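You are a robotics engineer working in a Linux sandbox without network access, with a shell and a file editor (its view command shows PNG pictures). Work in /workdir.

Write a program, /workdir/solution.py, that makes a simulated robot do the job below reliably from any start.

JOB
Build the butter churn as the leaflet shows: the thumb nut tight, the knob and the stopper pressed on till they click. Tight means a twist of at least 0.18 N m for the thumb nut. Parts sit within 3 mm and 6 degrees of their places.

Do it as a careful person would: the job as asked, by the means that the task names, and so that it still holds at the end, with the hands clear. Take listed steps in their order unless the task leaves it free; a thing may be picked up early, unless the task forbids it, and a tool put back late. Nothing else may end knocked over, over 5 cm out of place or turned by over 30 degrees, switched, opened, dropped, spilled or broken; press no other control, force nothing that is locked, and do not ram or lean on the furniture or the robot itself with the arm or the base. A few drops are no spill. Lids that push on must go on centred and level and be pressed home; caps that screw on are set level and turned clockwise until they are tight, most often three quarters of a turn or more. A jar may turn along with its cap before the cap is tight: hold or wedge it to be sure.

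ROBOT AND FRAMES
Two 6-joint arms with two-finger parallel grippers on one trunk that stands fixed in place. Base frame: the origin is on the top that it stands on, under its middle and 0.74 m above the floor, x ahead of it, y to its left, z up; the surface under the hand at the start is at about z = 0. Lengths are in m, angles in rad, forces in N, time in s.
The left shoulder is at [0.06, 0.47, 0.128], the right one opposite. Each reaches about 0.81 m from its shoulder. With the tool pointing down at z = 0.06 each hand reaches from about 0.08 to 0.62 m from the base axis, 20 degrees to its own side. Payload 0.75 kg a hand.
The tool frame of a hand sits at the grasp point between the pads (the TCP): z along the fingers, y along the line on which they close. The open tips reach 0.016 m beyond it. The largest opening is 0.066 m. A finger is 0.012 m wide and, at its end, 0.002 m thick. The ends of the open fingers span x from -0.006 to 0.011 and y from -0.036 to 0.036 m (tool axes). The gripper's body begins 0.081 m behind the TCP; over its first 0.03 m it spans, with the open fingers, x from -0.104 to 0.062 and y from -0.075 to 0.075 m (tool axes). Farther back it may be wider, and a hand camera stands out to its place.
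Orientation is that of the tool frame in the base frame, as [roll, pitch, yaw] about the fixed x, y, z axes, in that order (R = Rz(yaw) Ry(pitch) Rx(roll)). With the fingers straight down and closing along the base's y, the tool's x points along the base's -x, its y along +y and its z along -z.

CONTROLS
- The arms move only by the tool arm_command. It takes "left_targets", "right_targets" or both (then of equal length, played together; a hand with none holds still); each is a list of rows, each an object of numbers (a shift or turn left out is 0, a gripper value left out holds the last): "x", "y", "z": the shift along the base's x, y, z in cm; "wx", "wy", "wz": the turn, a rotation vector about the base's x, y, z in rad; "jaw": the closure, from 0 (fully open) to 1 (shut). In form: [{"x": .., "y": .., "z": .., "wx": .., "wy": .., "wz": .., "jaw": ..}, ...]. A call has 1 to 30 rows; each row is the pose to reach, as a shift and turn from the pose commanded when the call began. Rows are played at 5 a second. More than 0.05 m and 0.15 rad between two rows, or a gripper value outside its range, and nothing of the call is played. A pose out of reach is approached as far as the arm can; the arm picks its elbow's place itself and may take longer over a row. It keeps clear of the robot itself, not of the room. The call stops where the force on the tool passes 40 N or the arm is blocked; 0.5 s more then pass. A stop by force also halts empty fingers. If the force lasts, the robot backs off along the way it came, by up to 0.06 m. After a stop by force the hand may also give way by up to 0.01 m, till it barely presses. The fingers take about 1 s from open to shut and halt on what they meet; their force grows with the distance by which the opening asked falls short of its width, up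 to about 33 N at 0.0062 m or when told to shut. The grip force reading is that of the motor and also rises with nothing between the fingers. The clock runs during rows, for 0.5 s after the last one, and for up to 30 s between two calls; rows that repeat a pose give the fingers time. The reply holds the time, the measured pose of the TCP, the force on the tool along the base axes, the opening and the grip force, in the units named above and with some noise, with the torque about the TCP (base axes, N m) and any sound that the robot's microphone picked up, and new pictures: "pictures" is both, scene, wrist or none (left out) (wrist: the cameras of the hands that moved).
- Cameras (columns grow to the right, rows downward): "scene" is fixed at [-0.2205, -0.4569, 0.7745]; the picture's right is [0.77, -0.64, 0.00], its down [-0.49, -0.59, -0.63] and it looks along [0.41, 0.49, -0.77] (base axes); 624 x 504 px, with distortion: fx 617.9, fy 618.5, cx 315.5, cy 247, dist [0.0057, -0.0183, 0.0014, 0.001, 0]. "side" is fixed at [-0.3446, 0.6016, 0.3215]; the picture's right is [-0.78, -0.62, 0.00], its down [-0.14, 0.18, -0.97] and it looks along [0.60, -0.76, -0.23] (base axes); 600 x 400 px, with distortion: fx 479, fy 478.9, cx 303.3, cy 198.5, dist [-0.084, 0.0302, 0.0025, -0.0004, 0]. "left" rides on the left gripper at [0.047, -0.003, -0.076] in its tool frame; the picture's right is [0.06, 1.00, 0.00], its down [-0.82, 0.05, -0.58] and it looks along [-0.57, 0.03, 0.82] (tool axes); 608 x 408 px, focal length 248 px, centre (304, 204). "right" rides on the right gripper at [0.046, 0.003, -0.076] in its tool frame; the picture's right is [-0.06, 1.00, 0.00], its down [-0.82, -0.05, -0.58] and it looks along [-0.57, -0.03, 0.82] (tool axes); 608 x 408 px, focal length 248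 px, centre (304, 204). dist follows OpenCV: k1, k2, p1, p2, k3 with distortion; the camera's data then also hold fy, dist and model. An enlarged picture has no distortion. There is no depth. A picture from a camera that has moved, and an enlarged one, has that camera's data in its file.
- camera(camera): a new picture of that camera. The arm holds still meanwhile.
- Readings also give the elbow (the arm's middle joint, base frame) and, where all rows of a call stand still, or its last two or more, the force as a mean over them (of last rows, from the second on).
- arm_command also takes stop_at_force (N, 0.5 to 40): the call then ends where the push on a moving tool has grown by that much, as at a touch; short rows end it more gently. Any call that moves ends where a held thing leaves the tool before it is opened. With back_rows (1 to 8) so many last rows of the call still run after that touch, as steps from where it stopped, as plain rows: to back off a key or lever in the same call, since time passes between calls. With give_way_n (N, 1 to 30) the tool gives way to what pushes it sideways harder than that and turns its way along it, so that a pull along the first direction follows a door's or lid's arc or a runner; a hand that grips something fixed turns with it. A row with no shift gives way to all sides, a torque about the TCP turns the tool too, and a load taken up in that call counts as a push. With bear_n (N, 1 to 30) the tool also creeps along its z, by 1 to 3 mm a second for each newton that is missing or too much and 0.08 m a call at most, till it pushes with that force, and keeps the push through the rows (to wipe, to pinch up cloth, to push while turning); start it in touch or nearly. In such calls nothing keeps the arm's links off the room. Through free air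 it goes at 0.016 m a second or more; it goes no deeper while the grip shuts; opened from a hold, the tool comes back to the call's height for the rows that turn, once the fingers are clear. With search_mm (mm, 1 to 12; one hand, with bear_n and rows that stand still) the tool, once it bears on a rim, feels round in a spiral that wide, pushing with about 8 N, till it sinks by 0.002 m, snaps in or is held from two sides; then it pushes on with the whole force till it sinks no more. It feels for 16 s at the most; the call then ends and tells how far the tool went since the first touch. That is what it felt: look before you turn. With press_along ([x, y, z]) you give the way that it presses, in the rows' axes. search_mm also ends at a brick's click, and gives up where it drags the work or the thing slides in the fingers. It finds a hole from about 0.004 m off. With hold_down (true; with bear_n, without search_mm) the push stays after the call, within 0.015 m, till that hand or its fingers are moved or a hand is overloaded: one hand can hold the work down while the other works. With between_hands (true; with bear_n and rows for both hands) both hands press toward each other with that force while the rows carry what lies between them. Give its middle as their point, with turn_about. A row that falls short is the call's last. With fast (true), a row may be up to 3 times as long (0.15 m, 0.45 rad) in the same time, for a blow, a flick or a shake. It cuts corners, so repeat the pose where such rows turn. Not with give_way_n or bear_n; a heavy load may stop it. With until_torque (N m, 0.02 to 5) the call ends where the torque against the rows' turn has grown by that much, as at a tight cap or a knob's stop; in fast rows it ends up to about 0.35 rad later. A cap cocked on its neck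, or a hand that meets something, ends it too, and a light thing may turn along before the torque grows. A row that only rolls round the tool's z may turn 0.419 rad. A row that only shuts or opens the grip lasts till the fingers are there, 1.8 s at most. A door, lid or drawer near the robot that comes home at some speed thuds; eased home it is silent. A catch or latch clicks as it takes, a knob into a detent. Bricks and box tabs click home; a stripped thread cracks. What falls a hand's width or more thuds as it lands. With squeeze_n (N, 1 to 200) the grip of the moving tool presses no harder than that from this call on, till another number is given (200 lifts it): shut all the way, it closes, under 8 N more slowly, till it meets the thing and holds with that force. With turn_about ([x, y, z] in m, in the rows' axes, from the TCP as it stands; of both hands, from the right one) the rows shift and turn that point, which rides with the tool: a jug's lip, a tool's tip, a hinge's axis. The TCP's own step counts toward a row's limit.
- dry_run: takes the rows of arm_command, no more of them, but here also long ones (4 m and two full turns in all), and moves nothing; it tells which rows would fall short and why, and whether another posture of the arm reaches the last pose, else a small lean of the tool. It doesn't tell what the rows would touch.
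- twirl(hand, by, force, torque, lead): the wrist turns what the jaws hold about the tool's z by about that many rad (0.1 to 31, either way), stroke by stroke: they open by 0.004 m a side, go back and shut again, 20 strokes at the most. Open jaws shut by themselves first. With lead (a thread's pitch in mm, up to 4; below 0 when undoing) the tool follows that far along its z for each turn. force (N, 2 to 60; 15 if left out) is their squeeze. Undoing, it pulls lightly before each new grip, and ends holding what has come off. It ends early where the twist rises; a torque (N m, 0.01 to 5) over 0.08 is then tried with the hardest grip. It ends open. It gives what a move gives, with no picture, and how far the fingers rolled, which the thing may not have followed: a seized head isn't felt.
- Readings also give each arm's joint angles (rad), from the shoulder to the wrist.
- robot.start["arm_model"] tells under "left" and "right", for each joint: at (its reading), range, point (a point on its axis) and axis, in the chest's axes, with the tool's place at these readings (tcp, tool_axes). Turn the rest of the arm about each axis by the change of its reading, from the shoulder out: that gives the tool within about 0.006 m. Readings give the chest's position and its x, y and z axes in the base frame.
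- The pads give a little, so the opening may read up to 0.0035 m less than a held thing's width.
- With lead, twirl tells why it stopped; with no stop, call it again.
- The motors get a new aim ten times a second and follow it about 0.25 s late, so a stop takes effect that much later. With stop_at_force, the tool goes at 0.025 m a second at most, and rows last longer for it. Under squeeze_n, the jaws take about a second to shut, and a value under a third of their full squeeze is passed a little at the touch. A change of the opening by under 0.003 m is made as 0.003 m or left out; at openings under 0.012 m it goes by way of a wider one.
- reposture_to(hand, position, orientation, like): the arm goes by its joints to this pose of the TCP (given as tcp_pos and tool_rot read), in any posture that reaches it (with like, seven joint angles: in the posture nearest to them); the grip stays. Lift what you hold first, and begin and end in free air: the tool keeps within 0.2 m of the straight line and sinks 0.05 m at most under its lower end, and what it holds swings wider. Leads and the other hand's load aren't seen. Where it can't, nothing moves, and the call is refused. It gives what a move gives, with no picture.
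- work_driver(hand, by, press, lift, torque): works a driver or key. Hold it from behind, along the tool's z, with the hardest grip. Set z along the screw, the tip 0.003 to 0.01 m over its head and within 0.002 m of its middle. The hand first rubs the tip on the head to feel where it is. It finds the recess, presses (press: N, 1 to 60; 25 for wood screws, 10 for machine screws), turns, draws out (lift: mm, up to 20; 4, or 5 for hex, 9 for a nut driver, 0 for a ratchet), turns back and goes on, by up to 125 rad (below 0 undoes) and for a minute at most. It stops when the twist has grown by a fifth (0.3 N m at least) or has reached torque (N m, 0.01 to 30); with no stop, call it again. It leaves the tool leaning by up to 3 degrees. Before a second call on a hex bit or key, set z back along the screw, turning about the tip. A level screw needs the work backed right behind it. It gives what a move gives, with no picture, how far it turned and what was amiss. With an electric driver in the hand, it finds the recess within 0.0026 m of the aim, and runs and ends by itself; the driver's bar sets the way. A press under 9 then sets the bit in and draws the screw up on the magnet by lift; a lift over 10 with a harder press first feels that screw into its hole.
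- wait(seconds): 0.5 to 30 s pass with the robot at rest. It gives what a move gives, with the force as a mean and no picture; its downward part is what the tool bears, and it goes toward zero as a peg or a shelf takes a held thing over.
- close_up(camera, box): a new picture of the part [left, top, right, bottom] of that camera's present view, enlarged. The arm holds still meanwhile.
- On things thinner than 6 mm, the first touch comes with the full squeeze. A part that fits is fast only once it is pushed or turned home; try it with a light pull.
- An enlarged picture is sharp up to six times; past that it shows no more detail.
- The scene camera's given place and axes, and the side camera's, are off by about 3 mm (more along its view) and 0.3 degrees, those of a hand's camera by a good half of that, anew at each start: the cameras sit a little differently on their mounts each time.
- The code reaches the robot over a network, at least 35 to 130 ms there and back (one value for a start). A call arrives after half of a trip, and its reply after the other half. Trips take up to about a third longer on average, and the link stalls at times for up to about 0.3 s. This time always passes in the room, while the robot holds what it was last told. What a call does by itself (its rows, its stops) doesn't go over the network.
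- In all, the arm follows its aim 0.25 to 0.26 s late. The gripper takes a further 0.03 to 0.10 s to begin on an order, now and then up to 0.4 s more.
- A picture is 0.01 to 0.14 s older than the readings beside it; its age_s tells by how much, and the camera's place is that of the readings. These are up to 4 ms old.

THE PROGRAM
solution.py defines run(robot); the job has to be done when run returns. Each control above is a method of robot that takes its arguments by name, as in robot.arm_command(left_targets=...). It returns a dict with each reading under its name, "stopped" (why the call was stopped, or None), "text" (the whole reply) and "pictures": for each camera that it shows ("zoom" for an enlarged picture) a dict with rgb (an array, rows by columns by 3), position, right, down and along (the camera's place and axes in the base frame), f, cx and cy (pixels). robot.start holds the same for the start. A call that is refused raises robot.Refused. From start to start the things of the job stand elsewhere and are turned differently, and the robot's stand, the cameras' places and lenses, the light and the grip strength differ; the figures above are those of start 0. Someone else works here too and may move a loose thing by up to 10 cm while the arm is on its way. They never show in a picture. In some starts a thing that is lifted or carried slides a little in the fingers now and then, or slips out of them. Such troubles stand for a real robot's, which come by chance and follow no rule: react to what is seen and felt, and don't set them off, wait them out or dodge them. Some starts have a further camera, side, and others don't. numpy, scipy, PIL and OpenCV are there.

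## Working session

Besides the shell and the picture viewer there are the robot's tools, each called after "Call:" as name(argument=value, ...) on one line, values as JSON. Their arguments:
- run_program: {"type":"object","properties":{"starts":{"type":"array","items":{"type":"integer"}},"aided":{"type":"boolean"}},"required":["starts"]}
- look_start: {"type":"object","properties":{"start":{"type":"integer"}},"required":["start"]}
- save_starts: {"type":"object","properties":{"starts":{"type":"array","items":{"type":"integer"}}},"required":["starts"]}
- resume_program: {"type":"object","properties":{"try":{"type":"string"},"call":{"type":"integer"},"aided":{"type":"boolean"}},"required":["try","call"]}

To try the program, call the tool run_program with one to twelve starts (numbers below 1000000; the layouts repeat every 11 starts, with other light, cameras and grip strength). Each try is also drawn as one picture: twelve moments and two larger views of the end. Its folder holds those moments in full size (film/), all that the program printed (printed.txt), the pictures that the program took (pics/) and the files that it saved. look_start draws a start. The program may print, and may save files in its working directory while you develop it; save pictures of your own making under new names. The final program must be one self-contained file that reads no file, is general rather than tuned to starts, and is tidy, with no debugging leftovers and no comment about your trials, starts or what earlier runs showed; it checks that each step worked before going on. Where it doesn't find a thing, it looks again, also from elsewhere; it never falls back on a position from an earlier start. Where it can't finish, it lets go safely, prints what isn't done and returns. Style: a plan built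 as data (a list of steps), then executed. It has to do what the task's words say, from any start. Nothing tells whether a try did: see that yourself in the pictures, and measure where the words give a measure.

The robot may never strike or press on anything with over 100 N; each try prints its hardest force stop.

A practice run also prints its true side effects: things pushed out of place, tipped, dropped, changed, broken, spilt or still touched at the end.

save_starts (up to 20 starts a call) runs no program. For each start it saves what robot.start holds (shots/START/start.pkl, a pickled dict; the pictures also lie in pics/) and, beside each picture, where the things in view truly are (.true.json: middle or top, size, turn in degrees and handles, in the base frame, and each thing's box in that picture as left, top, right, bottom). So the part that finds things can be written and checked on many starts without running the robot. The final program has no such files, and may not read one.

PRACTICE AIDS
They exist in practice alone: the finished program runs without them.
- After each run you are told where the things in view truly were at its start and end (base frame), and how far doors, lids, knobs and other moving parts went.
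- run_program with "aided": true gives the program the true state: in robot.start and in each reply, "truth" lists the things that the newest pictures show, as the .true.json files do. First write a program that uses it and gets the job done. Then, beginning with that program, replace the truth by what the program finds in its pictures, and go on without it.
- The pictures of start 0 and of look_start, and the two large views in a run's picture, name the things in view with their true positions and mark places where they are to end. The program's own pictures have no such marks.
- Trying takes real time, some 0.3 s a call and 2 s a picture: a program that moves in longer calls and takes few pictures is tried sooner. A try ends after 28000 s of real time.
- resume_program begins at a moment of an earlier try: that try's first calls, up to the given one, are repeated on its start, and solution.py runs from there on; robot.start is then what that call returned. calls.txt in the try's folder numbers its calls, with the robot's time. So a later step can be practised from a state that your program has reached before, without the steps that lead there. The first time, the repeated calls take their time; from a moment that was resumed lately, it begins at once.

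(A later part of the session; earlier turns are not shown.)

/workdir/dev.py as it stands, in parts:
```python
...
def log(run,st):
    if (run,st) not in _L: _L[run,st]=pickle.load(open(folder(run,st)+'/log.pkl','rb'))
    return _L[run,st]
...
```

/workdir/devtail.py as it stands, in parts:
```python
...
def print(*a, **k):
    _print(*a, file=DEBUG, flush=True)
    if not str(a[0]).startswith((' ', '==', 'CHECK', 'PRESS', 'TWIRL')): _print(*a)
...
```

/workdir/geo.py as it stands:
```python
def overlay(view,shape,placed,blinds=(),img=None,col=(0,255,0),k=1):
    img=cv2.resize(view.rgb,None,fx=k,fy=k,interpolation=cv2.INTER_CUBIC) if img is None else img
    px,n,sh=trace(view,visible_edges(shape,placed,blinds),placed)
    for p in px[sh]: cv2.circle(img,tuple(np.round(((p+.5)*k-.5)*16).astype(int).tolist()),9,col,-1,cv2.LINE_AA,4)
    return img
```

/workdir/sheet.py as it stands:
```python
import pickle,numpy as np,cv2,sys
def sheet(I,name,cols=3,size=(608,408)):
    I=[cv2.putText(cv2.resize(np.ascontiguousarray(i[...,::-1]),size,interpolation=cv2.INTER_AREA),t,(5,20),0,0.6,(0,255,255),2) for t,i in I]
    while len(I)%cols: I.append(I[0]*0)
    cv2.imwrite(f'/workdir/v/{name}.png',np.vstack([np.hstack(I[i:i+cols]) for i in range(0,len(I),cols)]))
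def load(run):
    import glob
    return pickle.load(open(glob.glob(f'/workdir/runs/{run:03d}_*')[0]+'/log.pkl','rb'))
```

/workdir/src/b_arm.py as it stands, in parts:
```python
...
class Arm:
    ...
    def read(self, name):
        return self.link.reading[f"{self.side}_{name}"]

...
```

Call:
run_program(starts=[100,101,102,103,104,105,106,107,108,109,110,111], aided=true)

```text
start 100: the program ran to its end; ended at 1401 s after 888 calls; force stops 0; side effects: none; picture: runs/019_start100/film.png
truly, at the start (base frame, m): churn pot middle [0.19, -0.036, 0.058], turned -80.0 degrees; churn shaft middle [0.26, -0.311, 0.081], turned -88.0 degrees; wooden dasher middle [0.249, 0.24, 0.016], turned -86.0 degrees; blue spacer middle [0.257, -0.201, 0.011], turned -88.0 degrees; wooden dasher middle [0.243, 0.143, 0.016], turned -86.0 degrees; churn lid middle [0.114, 0.208, 0.018], turned -86.0 degrees; white bush middle [0.204, -0.258, 0.014], turned -88.0 degrees; red crank middle [0.077, -0.257, 0.016], turned -88.0 degrees; steel washer middle [0.139, -0.322, 0.016], turned -88.0 degrees; green stopper middle [0.155, 0.113, 0.016], turned -86.0 degrees; thumb nut middle [0.139, -0.255, 0.012], turned -88.0 degrees; black knob middle [0.142, -0.198, 0.021], turned -88.0 degrees; churn leaflet middle [0.474, -0.05, 0.133], turned -86.0 degrees; dasher tray middle [0.17, 0.186, 0.007], turned -86.0 degrees; shaft tray middle [0.169, -0.259, 0.011], turned -88.0 degrees
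truly, at the end (base frame, m): churn pot middle [0.218, -0.026, 0.058], turned -75.0 degrees; churn shaft middle [0.217, -0.025, 0.097], turned 120.0 degrees; wooden dasher middle [0.217, -0.025, 0.055], turned 126.0 degrees; blue spacer middle [0.217, -0.025, 0.074], turned 171.0 degrees; wooden dasher middle [0.217, -0.025, 0.093], turned -172.0 degrees; churn lid middle [0.218, -0.024, 0.122], turned 7.0 degrees; white bush middle [0.217, -0.024, 0.134], turned -60.0 degrees; red crank middle [0.199, -0.005, 0.156], turned 133.0 degrees; steel washer middle [0.216, -0.024, 0.158], turned 112.0 degrees; green stopper middle [0.252, -0.02, 0.126], turned -65.0 degrees; thumb nut middle [0.216, -0.023, 0.167], turned 18.0 degrees; black knob middle [0.142, -0.198, 0.021], turned -88.0 degrees; shaft tray middle [0.169, -0.259, 0.011], turned -88.0 degrees; dasher tray middle [0.17, 0.186, 0.007], turned -86.0 degrees; napkin middle [0.315, 0.443, 0.02], its own corners [[0.324, 0.457, 0.001], [0.218, 0.387, 0.003], [0.215, 0.483, 0.008], [0.319, 0.418, 0.054]], 19% lying open; churn leaflet middle [0.474, -0.05, 0.133], turned -86.0 degrees
SLIDE right [185. -34. 116.] [18.  0.  0.]
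SETBACK lid #285: the lid sticks on its way down
SETBACK lid #328: the lid sticks on its way down
SETBACK lid #368: the lid sticks on its way down
SETBACK lid #417: the lid sticks on its way down
SETBACK nut #838: the nut isn't seen on the shaft
SETBACK nut #849: the churn isn't seen from the side
SETBACK nut #859: the churn isn't seen from the side
SETBACK nut #869: the churn isn't seen from the side
SETBACK nut #879: the churn isn't seen from the side
Not done: nut, knob (the churn isn't seen from the side).
end #888 t 1400.8

start 101: the program ran to its end; ended at 1044 s after 665 calls; force stops 0; side effects: none; picture: runs/019_start101/film.png
truly, at the start (base frame, m): churn pot middle [0.201, -0.04, 0.058], turned -78.0 degrees; churn shaft middle [0.277, -0.304, 0.081], turned -90.0 degrees; wooden dasher middle [0.253, 0.222, 0.016], turned -95.0 degrees; blue spacer middle [0.277, -0.194, 0.011], turned -90.0 degrees; wooden dasher middle [0.233, 0.128, 0.016], turned -95.0 degrees; churn lid middle [0.115, 0.212, 0.018], turned -95.0 degrees; white bush middle [0.222, -0.249, 0.014], turned -90.0 degrees; red crank middle [0.095, -0.244, 0.016], turned -90.0 degrees; steel washer middle [0.154, -0.311, 0.016], turned -90.0 degrees; green stopper middle [0.141, 0.112, 0.016], turned -95.0 degrees; thumb nut middle [0.157, -0.244, 0.012], turned -90.0 degrees; black knob middle [0.162, -0.187, 0.021], turned -90.0 degrees; churn leaflet middle [0.459, -0.034, 0.133], turned -86.0 degrees; shaft tray middle [0.187, -0.249, 0.011], turned -90.0 degrees; dasher tray middle [0.167, 0.182, 0.007], turned -95.0 degrees
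truly, at the end (base frame, m): churn pot middle [0.207, -0.03, 0.058], turned -75.0 degrees; churn shaft middle [0.207, -0.028, 0.097], turned 93.0 degrees; wooden dasher middle [0.207, -0.029, 0.055], turned 94.0 degrees; blue spacer middle [0.207, -0.029, 0.074], turned 132.0 degrees; wooden dasher middle [0.207, -0.028, 0.093], turned 156.0 degrees; churn lid middle [0.207, -0.029, 0.122], turned 37.0 degrees; white bush middle [0.207, -0.028, 0.134], turned -88.0 degrees; red crank middle [0.2, -0.002, 0.156], turned 105.0 degrees; steel washer middle [0.206, -0.027, 0.158], turned 76.0 degrees; green stopper middle [0.235, -0.007, 0.126], turned -70.0 degrees; thumb nut middle [0.206, -0.027, 0.167], turned -23.0 degrees; black knob middle [0.162, -0.187, 0.021], turned -91.0 degrees; shaft tray middle [0.186, -0.25, 0.011], turned -91.0 degrees; dasher tray middle [0.167, 0.182, 0.007], turned -95.0 degrees; napkin middle [0.315, 0.443, 0.02], its own corners [[0.324, 0.457, 0.001], [0.218, 0.387, 0.003], [0.215, 0.483, 0.008], [0.319, 0.418, 0.054]], 19% lying open; churn leaflet middle [0.459, -0.034, 0.133], turned -86.0 degrees
SETBACK nut #598: the nut isn't seen on the shaft
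SETBACK nut #614: the nut isn't seen on the shaft
SETBACK nut #629: the nut isn't seen on the shaft
SETBACK nut #644: the nut isn't seen on the shaft
SETBACK nut #656: the churn isn't seen from the side
Not done: nut, knob (the churn isn't seen from the side).
end #665 t 1043.6

start 102: the program ran to its end; ended at 1111 s after 716 calls; force stops 0; side effects: none; picture: runs/019_start102/film.png
truly, at the start (base frame, m): churn pot middle [0.17, -0.044, 0.058], turned -74.0 degrees; churn shaft middle [0.255, -0.327, 0.081], turned -95.0 degrees; wooden dasher middle [0.243, 0.233, 0.016], turned -91.0 degrees; blue spacer middle [0.265, -0.218, 0.011], turned -95.0 degrees; wooden dasher middle [0.229, 0.137, 0.016], turned -91.0 degrees; churn lid middle [0.105, 0.212, 0.018], turned -91.0 degrees; white bush middle [0.205, -0.268, 0.014], turned -95.0 degrees; red crank middle [0.079, -0.252, 0.016], turned -95.0 degrees; steel washer middle [0.133, -0.323, 0.016], turned -95.0 degrees; green stopper middle [0.139, 0.114, 0.016], turned -91.0 degrees; thumb nut middle [0.141, -0.257, 0.012], turned -95.0 degrees; black knob middle [0.151, -0.2, 0.021], turned -95.0 degrees; churn leaflet middle [0.481, -0.033, 0.133], turned -83.0 degrees; shaft tray middle [0.171, -0.264, 0.011], turned -95.0 degrees; dasher tray middle [0.16, 0.186, 0.007], turned -91.0 degrees
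truly, at the end (base frame, m): churn pot middle [0.216, -0.03, 0.058], turned -77.0 degrees; churn shaft middle [0.216, -0.029, 0.097], turned 36.0 degrees; wooden dasher middle [0.216, -0.03, 0.055], turned 159.0 degrees; wooden dasher middle [0.216, -0.029, 0.093], turned 103.0 degrees; churn lid middle [0.215, -0.029, 0.122], turned -1.0 degrees; white bush middle [0.215, -0.028, 0.134], turned -87.0 degrees; red crank middle [0.207, -0.003, 0.156], turned 109.0 degrees; steel washer middle [0.215, -0.027, 0.158], turned 70.0 degrees; green stopper middle [0.25, -0.03, 0.126], turned -70.0 degrees; thumb nut middle [0.215, -0.027, 0.167], turned -128.0 degrees; black knob middle [0.151, -0.2, 0.021], turned -95.0 degrees; shaft tray middle [0.17, -0.264, 0.011], turned -95.0 degrees; dasher tray middle [0.16, 0.186, 0.007], turned -91.0 degrees; napkin middle [0.315, 0.443, 0.02], its own corners [[0.324, 0.457, 0.001], [0.218, 0.387, 0.003], [0.215, 0.483, 0.008], [0.319, 0.418, 0.054]], 19% lying open; churn leaflet middle [0.481, -0.033, 0.133], turned -83.0 degrees; spice box middle [0.306, 0.397, -0.165], turned -90.0 degrees
SLIDE right [163. -39. 116.] [40.  0.  0.]
SETBACK nut #666: the nut isn't seen on the shaft
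SETBACK nut #677: the churn isn't seen from the side
SETBACK nut #687: the churn isn't seen from the side
SETBACK nut #697: the churn isn't seen from the side
SETBACK nut #707: the churn isn't seen from the side
Not done: nut, knob (the churn isn't seen from the side).
end #716 t 1110.6

start 103: the program ran to its end; ended at 1072 s after 718 calls; force stops 0; side effects: none; picture: runs/019_start103/film.png
truly, at the start (base frame, m): churn pot middle [0.196, -0.047, 0.058], turned -100.0 degrees; churn shaft middle [0.256, -0.321, 0.081], turned -92.0 degrees; wooden dasher middle [0.257, 0.24, 0.016], turned -89.0 degrees; blue spacer middle [0.26, -0.211, 0.011], turned -92.0 degrees; wooden dasher middle [0.246, 0.144, 0.016], turned -89.0 degrees; churn lid middle [0.12, 0.215, 0.018], turned -89.0 degrees; white bush middle [0.203, -0.264, 0.014], turned -92.0 degrees; red crank middle [0.076, -0.255, 0.016], turned -92.0 degrees; steel washer middle [0.134, -0.323, 0.016], turned -92.0 degrees; green stopper middle [0.157, 0.119, 0.016], turned -89.0 degrees; thumb nut middle [0.138, -0.257, 0.012], turned -92.0 degrees; black knob middle [0.146, -0.2, 0.021], turned -92.0 degrees; churn leaflet middle [0.48, -0.058, 0.133], turned -88.0 degrees; dasher tray middle [0.176, 0.191, 0.007], turned -89.0 degrees; shaft tray middle [0.168, -0.263, 0.011], turned -92.0 degrees; marble holder middle [0.235, -0.113, -0.164], turned -90.0 degrees
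truly, at the end (base frame, m): churn pot middle [0.186, -0.043, 0.058], turned -106.0 degrees; churn shaft middle [0.185, -0.042, 0.097], turned 58.0 degrees; wooden dasher middle [0.186, -0.042, 0.055], turned 58.0 degrees; blue spacer middle [0.185, -0.042, 0.074], turned 87.0 degrees; wooden dasher middle [0.185, -0.042, 0.093], turned 119.0 degrees; churn lid middle [0.185, -0.042, 0.122], turned 15.0 degrees; white bush middle [0.185, -0.041, 0.134], turned -120.0 degrees; red crank middle [0.193, -0.016, 0.156], turned 72.0 degrees; steel washer middle [0.184, -0.041, 0.158], turned 41.0 degrees; green stopper middle [0.219, -0.033, 0.126], turned -45.0 degrees; thumb nut middle [0.185, -0.04, 0.167], turned 175.0 degrees; black knob middle [0.145, -0.199, 0.021], turned -92.0 degrees; shaft tray middle [0.167, -0.262, 0.011], turned -92.0 degrees; dasher tray middle [0.176, 0.191, 0.007], turned -89.0 degrees; napkin middle [0.315, 0.443, 0.02], its own corners [[0.324, 0.457, 0.001], [0.218, 0.387, 0.003], [0.215, 0.483, 0.008], [0.319, 0.418, 0.054]], 19% lying open; churn leaflet middle [0.48, -0.058, 0.133], turned -88.0 degrees
SETBACK shaft #49: the shaft isn't seen in the fingers
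SETBACK shaft #87: the shaft sticks on its way down
SETBACK nut #557: the churn isn't seen from the side
SETBACK nut #696: the nut isn't seen on the churn
SETBACK nut #701: the nut isn't seen on the churn
SETBACK nut #706: the nut isn't seen on the churn
SETBACK nut #711: the nut isn't seen on the churn
Not done: nut, knob (the nut isn't seen on the churn).
end #718 t 1071.9

start 104: the program ran to its end; ended at 1067 s after 707 calls; force stops 0; side effects: none; picture: runs/019_start104/film.png
truly, at the start (base frame, m): churn pot middle [0.202, -0.045, 0.058], turned -81.0 degrees; churn shaft middle [0.275, -0.311, 0.081], turned -92.0 degrees; wooden dasher middle [0.255, 0.23, 0.016], turned -90.0 degrees; blue spacer middle [0.279, -0.201, 0.011], turned -92.0 degrees; wooden dasher middle [0.243, 0.134, 0.016], turned -90.0 degrees; churn lid middle [0.118, 0.207, 0.018], turned -90.0 degrees; white bush middle [0.222, -0.254, 0.014], turned -92.0 degrees; red crank middle [0.096, -0.245, 0.016], turned -92.0 degrees; steel washer middle [0.153, -0.314, 0.016], turned -92.0 degrees; green stopper middle [0.153, 0.11, 0.016], turned -90.0 degrees; thumb nut middle [0.158, -0.247, 0.012], turned -92.0 degrees; black knob middle [0.165, -0.19, 0.021], turned -92.0 degrees; churn leaflet middle [0.453, -0.022, 0.133], turned -93.0 degrees; shaft tray middle [0.187, -0.253, 0.011], turned -92.0 degrees; dasher tray middle [0.173, 0.182, 0.007], turned -90.0 degrees
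truly, at the end (base frame, m): churn pot middle [0.212, -0.035, 0.058], turned -76.0 degrees; churn shaft middle [0.211, -0.033, 0.097], turned 92.0 degrees; wooden dasher middle [0.212, -0.034, 0.055], turned 90.0 degrees; wooden dasher middle [0.211, -0.033, 0.093], turned 151.0 degrees; churn lid middle [0.211, -0.033, 0.122], turned 36.0 degrees; white bush middle [0.211, -0.032, 0.134], turned -59.0 degrees; red crank middle [0.204, -0.007, 0.156], turned 105.0 degrees; steel washer middle [0.21, -0.032, 0.158], turned 72.0 degrees; green stopper middle [0.239, -0.012, 0.126], turned -56.0 degrees; thumb nut middle [0.211, -0.031, 0.167], turned -46.0 degrees; black knob middle [0.165, -0.19, 0.021], turned -92.0 degrees; shaft tray middle [0.187, -0.253, 0.011], turned -92.0 degrees; dasher tray middle [0.173, 0.182, 0.007], turned -90.0 degrees; napkin middle [0.315, 0.443, 0.02], its own corners [[0.324, 0.457, 0.001], [0.218, 0.387, 0.003], [0.215, 0.483, 0.008], [0.319, 0.418, 0.054]], 19% lying open; churn leaflet middle [0.453, -0.022, 0.133], turned -93.0 degrees
SETBACK nut #637: the nut isn't seen on the shaft
SETBACK nut #653: the nut isn't seen on the shaft
SETBACK nut #668: the nut isn't seen on the shaft
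SETBACK nut #683: the nut isn't seen on the shaft
SETBACK nut #698: the nut isn't seen on the shaft
Not done: nut, knob (the nut isn't seen on the shaft).
end #707 t 1066.8

start 105: the program ran to its end; ended at 988 s after 639 calls; force stops 0; side effects: none; picture: runs/019_start105/film.png
truly, at the start (base frame, m): churn pot middle [0.195, -0.045, 0.058], turned -70.0 degrees; churn shaft middle [0.26, -0.314, 0.081], turned -89.0 degrees; wooden dasher middle [0.242, 0.242, 0.016], turned -89.0 degrees; blue spacer middle [0.257, -0.204, 0.011], turned -89.0 degrees; wooden dasher middle [0.232, 0.145, 0.016], turned -89.0 degrees; churn lid middle [0.106, 0.216, 0.018], turned -89.0 degrees; white bush middle [0.204, -0.261, 0.014], turned -89.0 degrees; red crank middle [0.076, -0.26, 0.016], turned -89.0 degrees; steel washer middle [0.138, -0.324, 0.016], turned -89.0 degrees; green stopper middle [0.142, 0.12, 0.016], turned -89.0 degrees; thumb nut middle [0.138, -0.257, 0.012], turned -89.0 degrees; black knob middle [0.142, -0.2, 0.021], turned -89.0 degrees; churn leaflet middle [0.464, -0.069, 0.133], turned -99.0 degrees; dasher tray middle [0.161, 0.192, 0.007], turned -89.0 degrees; shaft tray middle [0.169, -0.262, 0.011], turned -89.0 degrees
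truly, at the end (base frame, m): churn pot middle [0.193, -0.049, 0.058], turned -72.0 degrees; churn shaft middle [0.192, -0.047, 0.097], turned 8.0 degrees; wooden dasher middle [0.193, -0.048, 0.055], turned 128.0 degrees; wooden dasher middle [0.192, -0.047, 0.093], turned 130.0 degrees; churn lid middle [0.192, -0.047, 0.122], turned 34.0 degrees; white bush middle [0.192, -0.047, 0.134], turned -106.0 degrees; red crank middle [0.196, -0.02, 0.156], turned 81.0 degrees; green stopper middle [0.221, -0.028, 0.126], turned -52.0 degrees; thumb nut middle [0.192, -0.046, 0.167], turned -52.0 degrees; black knob middle [0.142, -0.2, 0.021], turned -89.0 degrees; shaft tray middle [0.168, -0.262, 0.011], turned -89.0 degrees; dasher tray middle [0.161, 0.192, 0.007], turned -89.0 degrees; napkin middle [0.315, 0.443, 0.02], its own corners [[0.324, 0.457, 0.001], [0.218, 0.387, 0.003], [0.215, 0.483, 0.008], [0.319, 0.418, 0.054]], 19% lying open; churn leaflet middle [0.464, -0.069, 0.133], turned -99.0 degrees
SETBACK nut #612: the nut is beside its seat
SETBACK nut #617: the nut is beside its seat
SETBACK nut #622: the nut is beside its seat
SETBACK nut #627: the nut is beside its seat
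SETBACK nut #632: the nut is beside its seat
Not done: nut, knob (the nut is beside its seat).
end #639 t 987.7

start 106: the program ran to its end; ended at 994 s after 627 calls; force stops 0; side effects: none; picture: runs/019_start106/film.png
truly, at the start (base frame, m): churn pot middle [0.202, -0.053, 0.058], turned -84.0 degrees; churn shaft middle [0.257, -0.328, 0.081], turned -93.0 degrees; wooden dasher middle [0.255, 0.23, 0.016], turned -90.0 degrees; blue spacer middle [0.262, -0.218, 0.011], turned -93.0 degrees; wooden dasher middle [0.243, 0.134, 0.016], turned -90.0 degrees; churn lid middle [0.118, 0.207, 0.018], turned -90.0 degrees; white bush middle [0.205, -0.27, 0.014], turned -93.0 degrees; red crank middle [0.078, -0.26, 0.016], turned -93.0 degrees; steel washer middle [0.135, -0.329, 0.016], turned -93.0 degrees; green stopper middle [0.153, 0.11, 0.016], turned -90.0 degrees; thumb nut middle [0.14, -0.262, 0.012], turned -93.0 degrees; black knob middle [0.148, -0.205, 0.021], turned -93.0 degrees; napkin middle [0.315, 0.443, 0.02], its own corners [[0.324, 0.457, 0.001], [0.218, 0.387, 0.003], [0.215, 0.483, 0.008], [0.319, 0.418, 0.054]], 19% lying open; shaft tray middle [0.17, -0.269, 0.011], turned -93.0 degrees; churn leaflet middle [0.457, -0.077, 0.133], turned -90.0 degrees; dasher tray middle [0.173, 0.182, 0.007], turned -90.0 degrees
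truly, at the end (base frame, m): churn pot middle [0.209, -0.059, 0.058], turned -80.0 degrees; churn shaft middle [0.209, -0.057, 0.097], turned 20.0 degrees; wooden dasher middle [0.209, -0.058, 0.055], turned 80.0 degrees; wooden dasher middle [0.209, -0.058, 0.093], turned 140.0 degrees; churn lid middle [0.208, -0.058, 0.122], turned 34.0 degrees; white bush middle [0.208, -0.057, 0.134], turned -100.0 degrees; red crank middle [0.207, -0.03, 0.156], turned 92.0 degrees; green stopper middle [0.237, -0.038, 0.126], turned -43.0 degrees; thumb nut middle [0.208, -0.056, 0.167], turned -4.0 degrees; black knob middle [0.148, -0.206, 0.021], turned -93.0 degrees; shaft tray middle [0.17, -0.269, 0.011], turned -93.0 degrees; dasher tray middle [0.173, 0.182, 0.007], turned -90.0 degrees; napkin middle [0.315, 0.443, 0.02], its own corners [[0.324, 0.457, 0.001], [0.218, 0.387, 0.003], [0.215, 0.483, 0.008], [0.319, 0.418, 0.054]], 19% lying open; churn leaflet middle [0.457, -0.077, 0.133], turned -90.0 degrees
SLIDE right [191. -45. 116.] [12.  0.  0.]
SETBACK nut #600: the nut is beside its seat
SETBACK nut #605: the nut is beside its seat
SETBACK nut #610: the nut is beside its seat
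SETBACK nut #615: the nut is beside its seat
SETBACK nut #620: the nut is beside its seat
Not done: nut, knob (the nut is beside its seat).
end #627 t 994.0

start 107: the program ran to its end; ended at 992 s after 673 calls; force stops 0; side effects: none; picture: runs/019_start107/film.png
truly, at the start (base frame, m): churn pot middle [0.17, -0.037, 0.058], turned -115.0 degrees; churn shaft middle [0.262, -0.311, 0.081], turned -92.0 degrees; wooden dasher middle [0.238, 0.238, 0.016], turned -90.0 degrees; blue spacer middle [0.265, -0.201, 0.011], turned -92.0 degrees; wooden dasher middle [0.226, 0.142, 0.016], turned -90.0 degrees; churn lid middle [0.101, 0.215, 0.018], turned -90.0 degrees; white bush middle [0.208, -0.255, 0.014], turned -92.0 degrees; red crank middle [0.082, -0.246, 0.016], turned -92.0 degrees; steel washer middle [0.139, -0.315, 0.016], turned -92.0 degrees; green stopper middle [0.136, 0.118, 0.016], turned -90.0 degrees; thumb nut middle [0.144, -0.248, 0.012], turned -92.0 degrees; black knob middle [0.15, -0.191, 0.021], turned -92.0 degrees; churn leaflet middle [0.451, -0.037, 0.133], turned -84.0 degrees; dasher tray middle [0.156, 0.19, 0.007], turned -90.0 degrees; shaft tray middle [0.173, -0.254, 0.011], turned -92.0 degrees
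truly, at the end (base frame, m): churn pot middle [0.196, -0.037, 0.058], turned -117.0 degrees; churn shaft middle [0.196, -0.036, 0.097], turned 66.0 degrees; wooden dasher middle [0.196, -0.037, 0.055], turned 66.0 degrees; blue spacer middle [0.196, -0.036, 0.074], turned 103.0 degrees; wooden dasher middle [0.196, -0.036, 0.093], turned 66.0 degrees; churn lid middle [0.196, -0.036, 0.122], turned 4.0 degrees; white bush middle [0.196, -0.036, 0.134], turned -109.0 degrees; red crank middle [0.201, -0.009, 0.156], turned 79.0 degrees; steel washer middle [0.196, -0.035, 0.158], turned 47.0 degrees; green stopper middle [0.231, -0.033, 0.126], turned -76.0 degrees; thumb nut middle [0.196, -0.034, 0.167], turned -112.0 degrees; black knob middle [0.15, -0.191, 0.021], turned -92.0 degrees; shaft tray middle [0.173, -0.254, 0.011], turned -92.0 degrees; dasher tray middle [0.156, 0.19, 0.007], turned -90.0 degrees; napkin middle [0.315, 0.443, 0.02], its own corners [[0.324, 0.457, 0.001], [0.218, 0.387, 0.003], [0.215, 0.483, 0.008], [0.319, 0.418, 0.054]], 19% lying open; churn leaflet middle [0.451, -0.037, 0.133], turned -84.0 degrees
SLIDE right [166. -34. 116.] [37.  0.  0.]
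SETBACK nut #646: the nut is beside its seat
SETBACK nut #651: the nut is beside its seat
SETBACK nut #656: the nut is beside its seat
SETBACK nut #661: the nut is beside its seat
SETBACK nut #666: the nut is beside its seat
Not done: nut, knob (the nut is beside its seat).
end #673 t 991.7

start 108: the program ran to its end; ended at 278 s after 239 calls; force stops 0; side effects: none; picture: runs/019_start108/film.png
truly, at the start (base frame, m): churn pot middle [0.198, -0.051, 0.058], turned -91.0 degrees; churn shaft middle [0.263, -0.306, 0.081], turned -88.0 degrees; wooden dasher middle [0.256, 0.233, 0.016], turned -92.0 degrees; blue spacer middle [0.26, -0.196, 0.011], turned -88.0 degrees; wooden dasher middle [0.24, 0.137, 0.016], turned -92.0 degrees; churn lid middle [0.118, 0.215, 0.018], turned -92.0 degrees; white bush middle [0.206, -0.252, 0.014], turned -88.0 degrees; red crank middle [0.079, -0.252, 0.016], turned -88.0 degrees; steel washer middle [0.141, -0.316, 0.016], turned -88.0 degrees; green stopper middle [0.149, 0.117, 0.016], turned -92.0 degrees; thumb nut middle [0.141, -0.249, 0.012], turned -88.0 degrees; black knob middle [0.145, -0.192, 0.021], turned -88.0 degrees; churn leaflet middle [0.484, -0.052, 0.133], turned -94.0 degrees; shaft tray middle [0.171, -0.253, 0.011], turned -88.0 degrees; dasher tray middle [0.172, 0.188, 0.007], turned -92.0 degrees
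truly, at the end (base frame, m): churn pot middle [0.198, -0.051, 0.058], turned -91.0 degrees; churn shaft middle [0.197, -0.046, 0.097], turned -57.0 degrees; wooden dasher middle [0.197, -0.049, 0.055], turned -57.0 degrees; blue spacer middle [0.197, -0.047, 0.074], turned -12.0 degrees; wooden dasher middle [0.197, -0.046, 0.093], turned -57.0 degrees; churn lid middle [0.118, 0.215, 0.018], turned -92.0 degrees; white bush middle [0.206, -0.252, 0.014], turned -88.0 degrees; red crank middle [0.079, -0.252, 0.016], turned -88.0 degrees; steel washer middle [0.141, -0.316, 0.016], turned -88.0 degrees; green stopper middle [0.149, 0.117, 0.016], turned -92.0 degrees; thumb nut middle [0.141, -0.249, 0.012], turned -88.0 degrees; black knob middle [0.145, -0.192, 0.021], turned -88.0 degrees; shaft tray middle [0.171, -0.253, 0.011], turned -88.0 degrees; dasher tray middle [0.172, 0.188, 0.007], turned -92.0 degrees; napkin middle [0.315, 0.443, 0.02], its own corners [[0.324, 0.457, 0.001], [0.218, 0.387, 0.003], [0.215, 0.483, 0.008], [0.319, 0.418, 0.054]], 19% lying open; churn leaflet middle [0.484, -0.052, 0.133], turned -94.0 degrees
SETBACK upper dasher #219: the upper dasher is beside its seat
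SETBACK upper dasher #223: the upper dasher is beside its seat
SETBACK upper dasher #227: the upper dasher is beside its seat
SETBACK upper dasher #231: the upper dasher is beside its seat
SETBACK upper dasher #235: the upper dasher is beside its seat
Not done: upper dasher, lid, bush, stopper, crank, washer, nut, knob (the upper dasher is beside its seat).
end #239 t 277.5

start 109: the program ran to its end; ended at 600 s after 458 calls; force stops 0; side effects: none; picture: runs/019_start109/film.png
truly, at the start (base frame, m): churn pot middle [0.185, -0.053, 0.058], turned -92.0 degrees; churn shaft middle [0.273, -0.304, 0.081], turned -89.0 degrees; wooden dasher middle [0.248, 0.23, 0.016], turned -91.0 degrees; blue spacer middle [0.271, -0.194, 0.011], turned -89.0 degrees; wooden dasher middle [0.234, 0.134, 0.016], turned -91.0 degrees; churn lid middle [0.11, 0.21, 0.018], turned -91.0 degrees; white bush middle [0.217, -0.25, 0.014], turned -89.0 degrees; red crank middle [0.089, -0.248, 0.016], turned -89.0 degrees; steel washer middle [0.151, -0.313, 0.016], turned -89.0 degrees; green stopper middle [0.143, 0.112, 0.016], turned -91.0 degrees; thumb nut middle [0.151, -0.246, 0.012], turned -89.0 degrees; black knob middle [0.155, -0.189, 0.021], turned -89.0 degrees; napkin middle [0.315, 0.443, 0.02], its own corners [[0.324, 0.457, 0.001], [0.218, 0.387, 0.003], [0.215, 0.483, 0.008], [0.319, 0.418, 0.054]], 19% lying open; shaft tray middle [0.182, -0.25, 0.011], turned -89.0 degrees; churn leaflet middle [0.453, -0.044, 0.133], turned -94.0 degrees
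truly, at the end (base frame, m): churn pot middle [0.191, -0.058, 0.058], turned -89.0 degrees; churn shaft middle [0.19, -0.059, 0.097], turned -60.0 degrees; wooden dasher middle [0.19, -0.058, 0.055], turned -60.0 degrees; wooden dasher middle [0.19, -0.059, 0.093], turned -60.0 degrees; churn lid middle [0.19, -0.059, 0.122], turned -6.0 degrees; white bush middle [0.218, -0.251, 0.014], turned -89.0 degrees; red crank middle [0.089, -0.248, 0.016], turned -89.0 degrees; steel washer middle [0.15, -0.313, 0.016], turned -89.0 degrees; green stopper middle [0.143, 0.112, 0.016], turned -91.0 degrees; thumb nut middle [0.151, -0.246, 0.012], turned -89.0 degrees; black knob middle [0.155, -0.189, 0.021], turned -89.0 degrees; shaft tray middle [0.181, -0.251, 0.011], turned -89.0 degrees; dasher tray middle [0.165, 0.184, 0.007], turned -91.0 degrees; napkin middle [0.315, 0.443, 0.02], its own corners [[0.324, 0.457, 0.001], [0.218, 0.387, 0.003], [0.215, 0.483, 0.008], [0.319, 0.418, 0.054]], 19% lying open; churn leaflet middle [0.453, -0.044, 0.133], turned -94.0 degrees; spice box middle [0.306, 0.397, -0.165], turned -90.0 degrees
SLIDE right [189. -57. 116.] [14.  0.  0.]
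SETBACK bush #314: the bush sticks on its way down
SETBACK bush #347: the bush sticks on its way down
SETBACK bush #384: the bush sticks on its way down
SETBACK bush #419: the bush sticks on its way down
SETBACK bush #448: the bush sticks on its way down
Not done: bush, stopper, crank, washer, nut, knob (the bush sticks on its way down).
end #458 t 599.8

start 110: the program ran to its end; ended at 284 s after 222 calls; force stops 5, the hardest at 52 N; side effects: none; picture: runs/019_start110/film.png
truly, at the start (base frame, m): churn pot middle [0.19, -0.031, 0.058], turned -92.0 degrees; churn shaft middle [0.261, -0.317, 0.081], turned -91.0 degrees; wooden dasher middle [0.243, 0.229, 0.016], turned -92.0 degrees; blue spacer middle [0.263, -0.207, 0.011], turned -91.0 degrees; wooden dasher middle [0.227, 0.133, 0.016], turned -92.0 degrees; churn lid middle [0.105, 0.211, 0.018], turned -92.0 degrees; white bush middle [0.207, -0.261, 0.014], turned -91.0 degrees; red crank middle [0.08, -0.255, 0.016], turned -91.0 degrees; steel washer middle [0.139, -0.322, 0.016], turned -91.0 degrees; green stopper middle [0.136, 0.113, 0.016], turned -92.0 degrees; thumb nut middle [0.142, -0.255, 0.012], turned -91.0 degrees; black knob middle [0.148, -0.198, 0.021], turned -91.0 degrees; churn leaflet middle [0.449, -0.028, 0.133], turned -96.0 degrees; dasher tray middle [0.159, 0.184, 0.007], turned -92.0 degrees; shaft tray middle [0.172, -0.261, 0.011], turned -91.0 degrees
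truly, at the end (base frame, m): churn pot middle [0.203, -0.024, 0.058], turned -100.0 degrees; churn shaft middle [0.202, -0.02, 0.097], turned -119.0 degrees; wooden dasher middle [0.203, -0.022, 0.055], turned -58.0 degrees; blue spacer middle [0.284, -0.293, 0.011], turned -87.0 degrees; wooden dasher middle [0.227, 0.133, 0.016], turned -92.0 degrees; churn lid middle [0.105, 0.211, 0.018], turned -92.0 degrees; white bush middle [0.209, -0.259, 0.014], turned -90.0 degrees; red crank middle [0.082, -0.253, 0.016], turned -90.0 degrees; steel washer middle [0.141, -0.32, 0.016], turned -90.0 degrees; green stopper middle [0.136, 0.113, 0.016], turned -92.0 degrees; thumb nut middle [0.144, -0.253, 0.012], turned -90.0 degrees; black knob middle [0.149, -0.196, 0.021], turned -90.0 degrees; shaft tray middle [0.174, -0.258, 0.011], turned -90.0 degrees; dasher tray middle [0.159, 0.184, 0.007], turned -92.0 degrees; napkin middle [0.315, 0.443, 0.02], its own corners [[0.324, 0.457, 0.001], [0.218, 0.387, 0.003], [0.215, 0.483, 0.008], [0.319, 0.418, 0.054]], 19% lying open; churn leaflet middle [0.449, -0.028, 0.133], turned -96.0 degrees
SLIDE right [187. -29. 116.] [16.  0.  0.]
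SETBACK spacer #169: the right arm was stopped: stopped in row 4 (right hand): the force on the tool passed its limit at 52 N (the readings are from after the stop); the commanded pose is now the measured one
SETBACK spacer #181: the right arm was stopped: stopped in row 4 (right hand): the force on the tool passed its limit at 51 N (the readings are from after the stop); the commanded pose is now the measured one
SETBACK spacer #193: the right arm was stopped: stopped in row 4 (right hand): the force on the tool passed its limit at 50 N (the readings are from after the stop); the commanded pose is now the measured one
SETBACK spacer #205: the right arm was stopped: stopped in row 4 (right hand): the force on the tool passed its limit at 52 N (the readings are from after the stop); the commanded pose is now the measured one
SETBACK spacer #217: the right arm was stopped: stopped in row 4 (right hand): the force on the tool passed its limit at 52 N (the readings are from after the stop); the commanded pose is now the measured one
Not done: spacer, upper dasher, lid, bush, stopper, crank, washer, nut, knob (the right arm was stopped: stopped in row 4 (right hand): the force on the tool passed its limit at 52 N (the readings are from after the stop); the commanded pose is now the measured one).
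end #222 t 284.0

start 111: the program ran to its end; ended at 1111 s after 722 calls; force stops 0; side effects: none; picture: runs/019_start111/film.png
truly, at the start (base frame, m): churn pot middle [0.19, -0.036, 0.058], turned -80.0 degrees; churn shaft middle [0.26, -0.311, 0.081], turned -88.0 degrees; wooden dasher middle [0.249, 0.24, 0.016], turned -86.0 degrees; blue spacer middle [0.257, -0.201, 0.011], turned -88.0 degrees; wooden dasher middle [0.243, 0.143, 0.016], turned -86.0 degrees; churn lid middle [0.114, 0.208, 0.018], turned -86.0 degrees; white bush middle [0.204, -0.258, 0.014], turned -88.0 degrees; red crank middle [0.077, -0.257, 0.016], turned -88.0 degrees; steel washer middle [0.139, -0.322, 0.016], turned -88.0 degrees; green stopper middle [0.155, 0.113, 0.016], turned -86.0 degrees; thumb nut middle [0.139, -0.255, 0.012], turned -88.0 degrees; black knob middle [0.142, -0.198, 0.021], turned -88.0 degrees; napkin middle [0.315, 0.443, 0.02], its own corners [[0.324, 0.457, 0.001], [0.218, 0.387, 0.003], [0.215, 0.483, 0.008], [0.319, 0.418, 0.054]], 19% lying open; shaft tray middle [0.169, -0.259, 0.011], turned -88.0 degrees; churn leaflet middle [0.474, -0.05, 0.133], turned -86.0 degrees; dasher tray middle [0.17, 0.186, 0.007], turned -86.0 degrees
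truly, at the end (base frame, m): churn pot middle [0.216, -0.021, 0.058], turned -76.0 degrees; churn shaft middle [0.216, -0.02, 0.097], turned 95.0 degrees; wooden dasher middle [0.216, -0.021, 0.055], turned 91.0 degrees; blue spacer middle [0.217, -0.02, 0.074], turned 135.0 degrees; wooden dasher middle [0.216, -0.02, 0.093], turned 155.0 degrees; churn lid middle [0.216, -0.02, 0.122], turned 39.0 degrees; white bush middle [0.216, -0.019, 0.134], turned -86.0 degrees; red crank middle [0.208, 0.006, 0.156], turned 108.0 degrees; steel washer middle [0.217, -0.018, 0.158], turned 78.0 degrees; green stopper middle [0.244, 0.002, 0.126], turned -66.0 degrees; thumb nut middle [0.216, -0.018, 0.167], turned -83.0 degrees; black knob middle [0.142, -0.198, 0.021], turned -89.0 degrees; shaft tray middle [0.168, -0.259, 0.011], turned -89.0 degrees; dasher tray middle [0.17, 0.186, 0.007], turned -86.0 degrees; napkin middle [0.315, 0.443, 0.02], its own corners [[0.324, 0.457, 0.001], [0.218, 0.387, 0.003], [0.215, 0.483, 0.008], [0.319, 0.418, 0.054]], 19% lying open; churn leaflet middle [0.474, -0.05, 0.133], turned -86.0 degrees
SLIDE right [185. -35. 116.] [18.  0.  0.]
SETBACK crank #414: the right arm was stopped: None
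SETBACK nut #658: the nut isn't seen on the shaft
SETBACK nut #674: the nut isn't seen on the shaft
SETBACK nut #689: the nut isn't seen on the shaft
SETBACK nut #701: the churn isn't seen from the side
SETBACK nut #713: the churn isn't seen from the side
Not done: nut, knob (the churn isn't seen from the side).
end #722 t 1110.7
```

```bash
cd /workdir; for s in 101 105; do echo "--- $s"; sed -n '/== nut/,$p' runs/019_start$s/debug.txt | grep -E "TWIRL|STOP|SETB|SOUND" | cut -c1-190 | head -22; done; sed -n '/== nut/,$p' runs/019_start101/debug.txt | grep -B14 -m1 "SETBACK" | cut -c1-150;  sed -n '/== nut/,$p' runs/019_start105/debug.txt | grep -B12 -m1 "SETBACK" | cut -c1-150
```

```text
--- 101
TWIRL False yaw -90 h 166.6 z 180.4 L [0.2001, 0.007, 0.1471] [('nut', [0.202, -0.04, 0.173], -136.0), ('crank', [0.207, -0.066, 0.155], -78.0)]
TWIRL False yaw -89 h 166.4 z 180.9 L [0.2003, 0.0069, 0.146] [('nut', [0.2, -0.042, 0.173], 45.0), ('crank', [0.176, -0.032, 0.155], 158.0)]
TWIRL False yaw -90 h 166.5 z 181.6 L [0.2002, 0.0068, 0.1456] [('nut', [0.199, -0.042, 0.172], -134.0), ('crank', [0.196, -0.015, 0.155], 97.0)]
TWIRL False yaw -90 h 165.9 z 179.5 L [0.2004, 0.007, 0.1453] [('nut', [0.199, -0.04, 0.172], 46.0), ('crank', [0.196, -0.015, 0.156], 96.0)]
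TWIRL False yaw -90 h 165.5 z 180.6 L [0.2005, 0.007, 0.1451] [('nut', [0.199, -0.041, 0.172], -132.0), ('crank', [0.196, -0.016, 0.157], 96.0)]
TWIRL False yaw -89 h 164.9 z 180.3 L [0.2006, 0.0071, 0.1451] [('nut', [0.198, -0.041, 0.171], 50.0), ('crank', [0.196, -0.015, 0.157], 96.0)]
TWIRL False yaw -90 h 164.5 z 180.9 L [0.2006, 0.0071, 0.145] [('nut', [0.198, -0.041, 0.171], -129.0), ('crank', [0.196, -0.016, 0.157], 95.0)]
TWIRL False yaw -89 h 163.9 z 179.9 L [0.2006, 0.0071, 0.145] [('nut', [0.198, -0.041, 0.17], 52.0), ('crank', [0.196, -0.016, 0.157], 95.0)]
TWIRL False yaw -89 h 163.4 z 180.4 L [0.2006, 0.0071, 0.145] [('nut', [0.198, -0.042, 0.17], -127.0), ('crank', [0.196, -0.016, 0.157], 96.0)]
TWIRL False yaw -90 h 163.0 z 179.1 L [0.2006, 0.007, 0.145] [('nut', [0.198, -0.041, 0.169], 54.0), ('crank', [0.196, -0.016, 0.157], 95.0)]
TWIRL False yaw -90 h 162.5 z 179.2 L [0.2006, 0.0071, 0.145] [('nut', [0.199, -0.042, 0.169], -126.0), ('crank', [0.196, -0.016, 0.157], 96.0)]
TWIRL False yaw -90 h 162.0 z 180.2 L [0.2005, 0.007, 0.145] [('nut', [0.198, -0.041, 0.168], 54.0), ('crank', [0.196, -0.016, 0.157], 95.0)]
TWIRL False yaw -89 h 161.6 z 180.6 L [0.2018, 0.0071, 0.1452] [('nut', [0.199, -0.043, 0.168], -126.0), ('crank', [0.196, -0.017, 0.157], 96.0)]
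   #579 STOPPED stopped in row 17 (right hand): the torque grew by the amount asked; the commanded pose is now the measured one
TWIRL True yaw -8 h 161.0 z 179.9 L [0.206, 0.0081, 0.1453] [('nut', [0.199, -0.041, 0.167], 57.0), ('crank', [0.197, -0.016, 0.157], 96.0)]
   #595 STOPPED stopped in row 16 (right hand): the held thing left the tool; the commanded pose is now the measured one
TWIRL False yaw 6 h 160.9 z 179.3 L [0.2085, 0.0088, 0.1446] [('nut', [0.199, -0.041, 0.167], -19.0), ('crank', [0.199, -0.015, 0.156], 90.0)]
SETBACK nut #598: the nut isn't seen on the shaft
SETBACK nut #614: the nut isn't seen on the shaft
SETBACK nut #629: the nut isn't seen on the shaft
SETBACK nut #644: the nut isn't seen on the shaft
SETBACK nut #656: the churn isn't seen from the side
--- 105
TWIRL False yaw -91 h 166.8 z 178.8 L [0.2079, 0.0012, 0.1557] [('nut', [0.195, -0.049, 0.173], -137.0), ('crank', [0.174, -0.065, 0.155], -143.0)]
TWIRL False yaw -89 h 166.9 z 179.7 L [0.2079, 0.0012, 0.1547] [('nut', [0.195, -0.048, 0.173], 44.0), ('crank', [0.188, -0.023, 0.155], 106.0)]
TWIRL False yaw -90 h 166.4 z 179.0 L [0.2079, 0.0013, 0.1541] [('nut', [0.193, -0.049, 0.172], -134.0), ('crank', [0.191, -0.023, 0.156], 97.0)]
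TWIRL False yaw -90 h 166.0 z 181.5 L [0.208, 0.001, 0.1538] [('nut', [0.193, -0.049, 0.172], 47.0), ('crank', [0.19, -0.024, 0.157], 96.0)]
TWIRL False yaw -90 h 165.5 z 176.3 L [0.2083, 0.0008, 0.1534] [('nut', [0.192, -0.048, 0.172], -131.0), ('crank', [0.19, -0.023, 0.156], 96.0)]
TWIRL False yaw -90 h 164.9 z 176.7 L [0.2083, 0.0008, 0.1532] [('nut', [0.192, -0.048, 0.171], 50.0), ('crank', [0.19, -0.022, 0.156], 96.0)]
TWIRL False yaw -90 h 164.5 z 176.9 L [0.2083, 0.0008, 0.1531] [('nut', [0.192, -0.048, 0.171], -129.0), ('crank', [0.19, -0.023, 0.156], 95.0)]
TWIRL False yaw -90 h 164.0 z 178.0 L [0.2083, 0.0008, 0.153] [('nut', [0.192, -0.049, 0.17], 52.0), ('crank', [0.19, -0.023, 0.156], 95.0)]
TWIRL False yaw -90 h 163.6 z 177.8 L [0.2082, 0.0008, 0.153] [('nut', [0.192, -0.048, 0.17], -128.0), ('crank', [0.19, -0.023, 0.156], 95.0)]
TWIRL False yaw -90 h 162.9 z 181.4 L [0.2081, 0.0008, 0.153] [('nut', [0.192, -0.049, 0.169], 53.0), ('crank', [0.19, -0.023, 0.156], 95.0)]
TWIRL False yaw -90 h 162.7 z 179.6 L [0.2081, 0.0007, 0.153] [('nut', [0.192, -0.05, 0.169], -127.0), ('crank', [0.19, -0.024, 0.157], 95.0)]
TWIRL False yaw -89 h 162.0 z 178.5 L [0.2081, 0.0007, 0.1529] [('nut', [0.192, -0.051, 0.168], 53.0), ('crank', [0.19, -0.025, 0.157], 95.0)]
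TWIRL False yaw -90 h 161.6 z 179.5 L [0.2094, 0.001, 0.1531] [('nut', [0.192, -0.051, 0.168], -126.0), ('crank', [0.19, -0.025, 0.157], 96.0)]
   #594 STOPPED stopped in row 13 (right hand): the torque grew by the amount asked; the commanded pose is now the measured one
TWIRL True yaw 16 h 161.1 z 184.0 L [0.2138, 0.0017, 0.1533] [('nut', [0.194, -0.049, 0.167], 57.0), ('crank', [0.191, -0.024, 0.157], 96.0)]
   #606 STOPPED stopped in row 10 (right hand): the torque grew by the amount asked; the commanded pose is now the measured one
TWIRL True yaw 37 h 161.0 z 181.7 L [0.2232, 0.0042, 0.1533] [('nut', [0.193, -0.048, 0.167], -16.0), ('crank', [0.193, -0.022, 0.156], 91.0)]
SETBACK nut #612: the nut is beside its seat
SETBACK nut #617: the nut is beside its seat
SETBACK nut #622: the nut is beside its seat
SETBACK nut #627: the nut is beside its seat
SETBACK nut #632: the nut is beside its seat
    trim [-0.8 -1.7] -> [0.1 0.7] in 1
     #590 lid s8 0.73/282 d [-0.2 -0.1  0.3] err [ 3 -5 -2] tilt 0/0.3 yaw -3
     #590 nut s3 0.83/262 d [-0.   0.  -0.1] err [ 3 -5  0] tilt 1/0.8
   align tol 1.5 miss [-0.5  1.5] above 0.8 rot [ 0.4 -0.2 -0. ]
    trim [-0.5  1.5] -> [-0.4  0.8] in 2
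     #593 lid s8 0.72/283 d [ 0.1  0.  -0.3] err [ 3 -5 -3] tilt 0/0.3 yaw -3
     #593 nut s3 0.81/262 d [ 0.   0.  -0.1] err [ 3 -5 -1] tilt 1/0.8
   align tol 1.5 miss [-0.5  1.7] above 0.5 rot [ 0.3 -0.4 -0. ]
   #595 STOPPED stopped in row 16 (right hand): the held thing left the tool; the commanded pose is now the measured one
    dip 2.0 -> 2.2 dq [  25  -13   27    2  -34 1489]
TWIRL False yaw 6 h 160.9 z 179.3 L [0.2085, 0.0088, 0.1446] [('nut', [0.199, -0.041, 0.167], -19.0), ('crank', [0.199, -0.015, 0.156], 90.0)]
    dip -2.0 -> -2.4 dq [  -14    -1    -6    15    26 -1467]
     #598 lid s8 0.20/269 NO d [ 4.7 10.7  0.5] err [ 0 -8 -2] tilt 0/0.3 yaw -7
     #598 nut s3 0.32/208 NO d [ 1.7 -1.5  0.1] err [ -2 -21  -1] tilt 2/0.4
SETBACK nut #598: the nut isn't seen on the shaft
     #601 lid s8 0.69/277 d [-0.   0.  -0.2] err [10 -9 -2] tilt 0/0.1 yaw -4
     #601 nut s3 0.81/261 d [ 0.1  0.  -0. ] err [11 -8  0] tilt 1/1.0
   align tol 1.5 miss [-1.3  0.8] above 0.4 rot [ 0.3 -1.1 -0. ]
    trim [-1.3  0.8] -> [ 0.3 -0.5] in 2
     #604 lid s8 0.69/273 d [ 0.  -0.2  0.4] err [10 -9 -2] tilt 0/0.2 yaw -4
     #604 nut s3 0.79/261 d [-0.  0.  0.] err [11 -9  0] tilt 1/1.0
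   align tol 1.5 miss [-0.5  0.2] above 1.3 rot [ 0.1 -1.4 -0. ]
   #606 STOPPED stopped in row 10 (right hand): the torque grew by the amount asked; the commanded pose is now the measured one
    dip 2.0 -> 1.3 dq [ 13  -4  10  -5 -12 958]
TWIRL True yaw 37 h 161.0 z 181.7 L [0.2232, 0.0042, 0.1533] [('nut', [0.193, -0.048, 0.167], -16.0), ('crank', [0.193, -0.022, 0.156], 91.0)]
    dip 0.0 -> -2.0 dq [  3   0  -8 -10   6 639]
     #612 nut s6 0.83/268 d [-2.   3.1 -0.1] err [ 9 -8  0] tilt 1/1.5
SETBACK nut #612: the nut is beside its seat
```

```bash
cd /workdir && cat > tq.py <<'E'
exec(open('dev.py').read())
for a in sys.argv[1:]:
    run,st=map(int,a.split(':')); L=[e for e in log(run,st)['log'] if e['step'] in('nut','knob')]
    rel=None; tot=0; out=[]; want=0; mark=None
    for e in L:
        r=e['r']; kw=e['kw']
        if e['name']=='arm_command' and 'until_torque' in kw and r.get('stopped'): mark=('T' if 'torque' in r['stopped'] else 'X')+str(kw['until_torque'])
        T={t['name']:t for t in r.get('truth',[])} if e['name'] in('camera','close_up') else {}
        if 'thumb nut' in T and 'red crank' in T and 0.16<T['thumb nut']['centre'][2]<0.1765:
            v=T['thumb nut']['yaw']-T['red crank']['yaw']
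            if rel is not None:
                d=(v-rel-60)%360-300; tot+=d
            rel=v
            if mark: out.append(f"{mark} {-tot:.0f} pot {np.round(np.array(T['thumb nut']['centre'][:2])*1e3)}"); mark=None
            elif not out: first=np.round(np.array(T['thumb nut']['centre'][:2])*1e3)
    print(a,first,out[:4])
E
python3 tq.py 18:9 19:100 19:101 19:102 19:103 19:104 19:105 19:106 19:107 19:111
```

```text
18:9 [195. -53.] ['T0.12 2224 pot [194. -52.]', 'T0.3 2306 pot [187. -52.]', 'T0.3 2308 pot [187. -51.]']
19:100 [196. -39.] ['T0.26 1212 pot [196. -38.]', 'T0.26 2234 pot [198. -39.]', 'X0.26 2285 pot [218. -22.]']
19:101 [199. -41.] ['T0.26 2285 pot [199. -41.]', 'X0.26 2304 pot [206. -26.]']
19:102 [205. -44.] ['T0.26 2299 pot [205. -42.]', 'X0.26 2318 pot [216. -26.]']
19:103 [193. -47.] ['T0.26 2300 pot [193. -45.]', 'T0.26 2347 pot [185. -40.]']
19:104 [200. -46.] ['T0.26 2306 pot [200. -44.]', 'X0.26 2314 pot [211. -30.]']
19:105 [194. -49.] ['T0.26 2279 pot [193. -48.]', 'T0.26 2305 pot [192. -46.]']
19:106 [207. -59.] ['T0.26 2178 pot [208. -58.]', 'T0.26 2269 pot [208. -56.]']
19:107 [198. -40.] ['T0.26 2314 pot [197. -37.]', 'T0.26 2354 pot [196. -34.]']
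19:111 [204. -35.] ['T0.26 2343 pot [201. -33.]', 'X0.26 2355 pot [216. -17.]']
```

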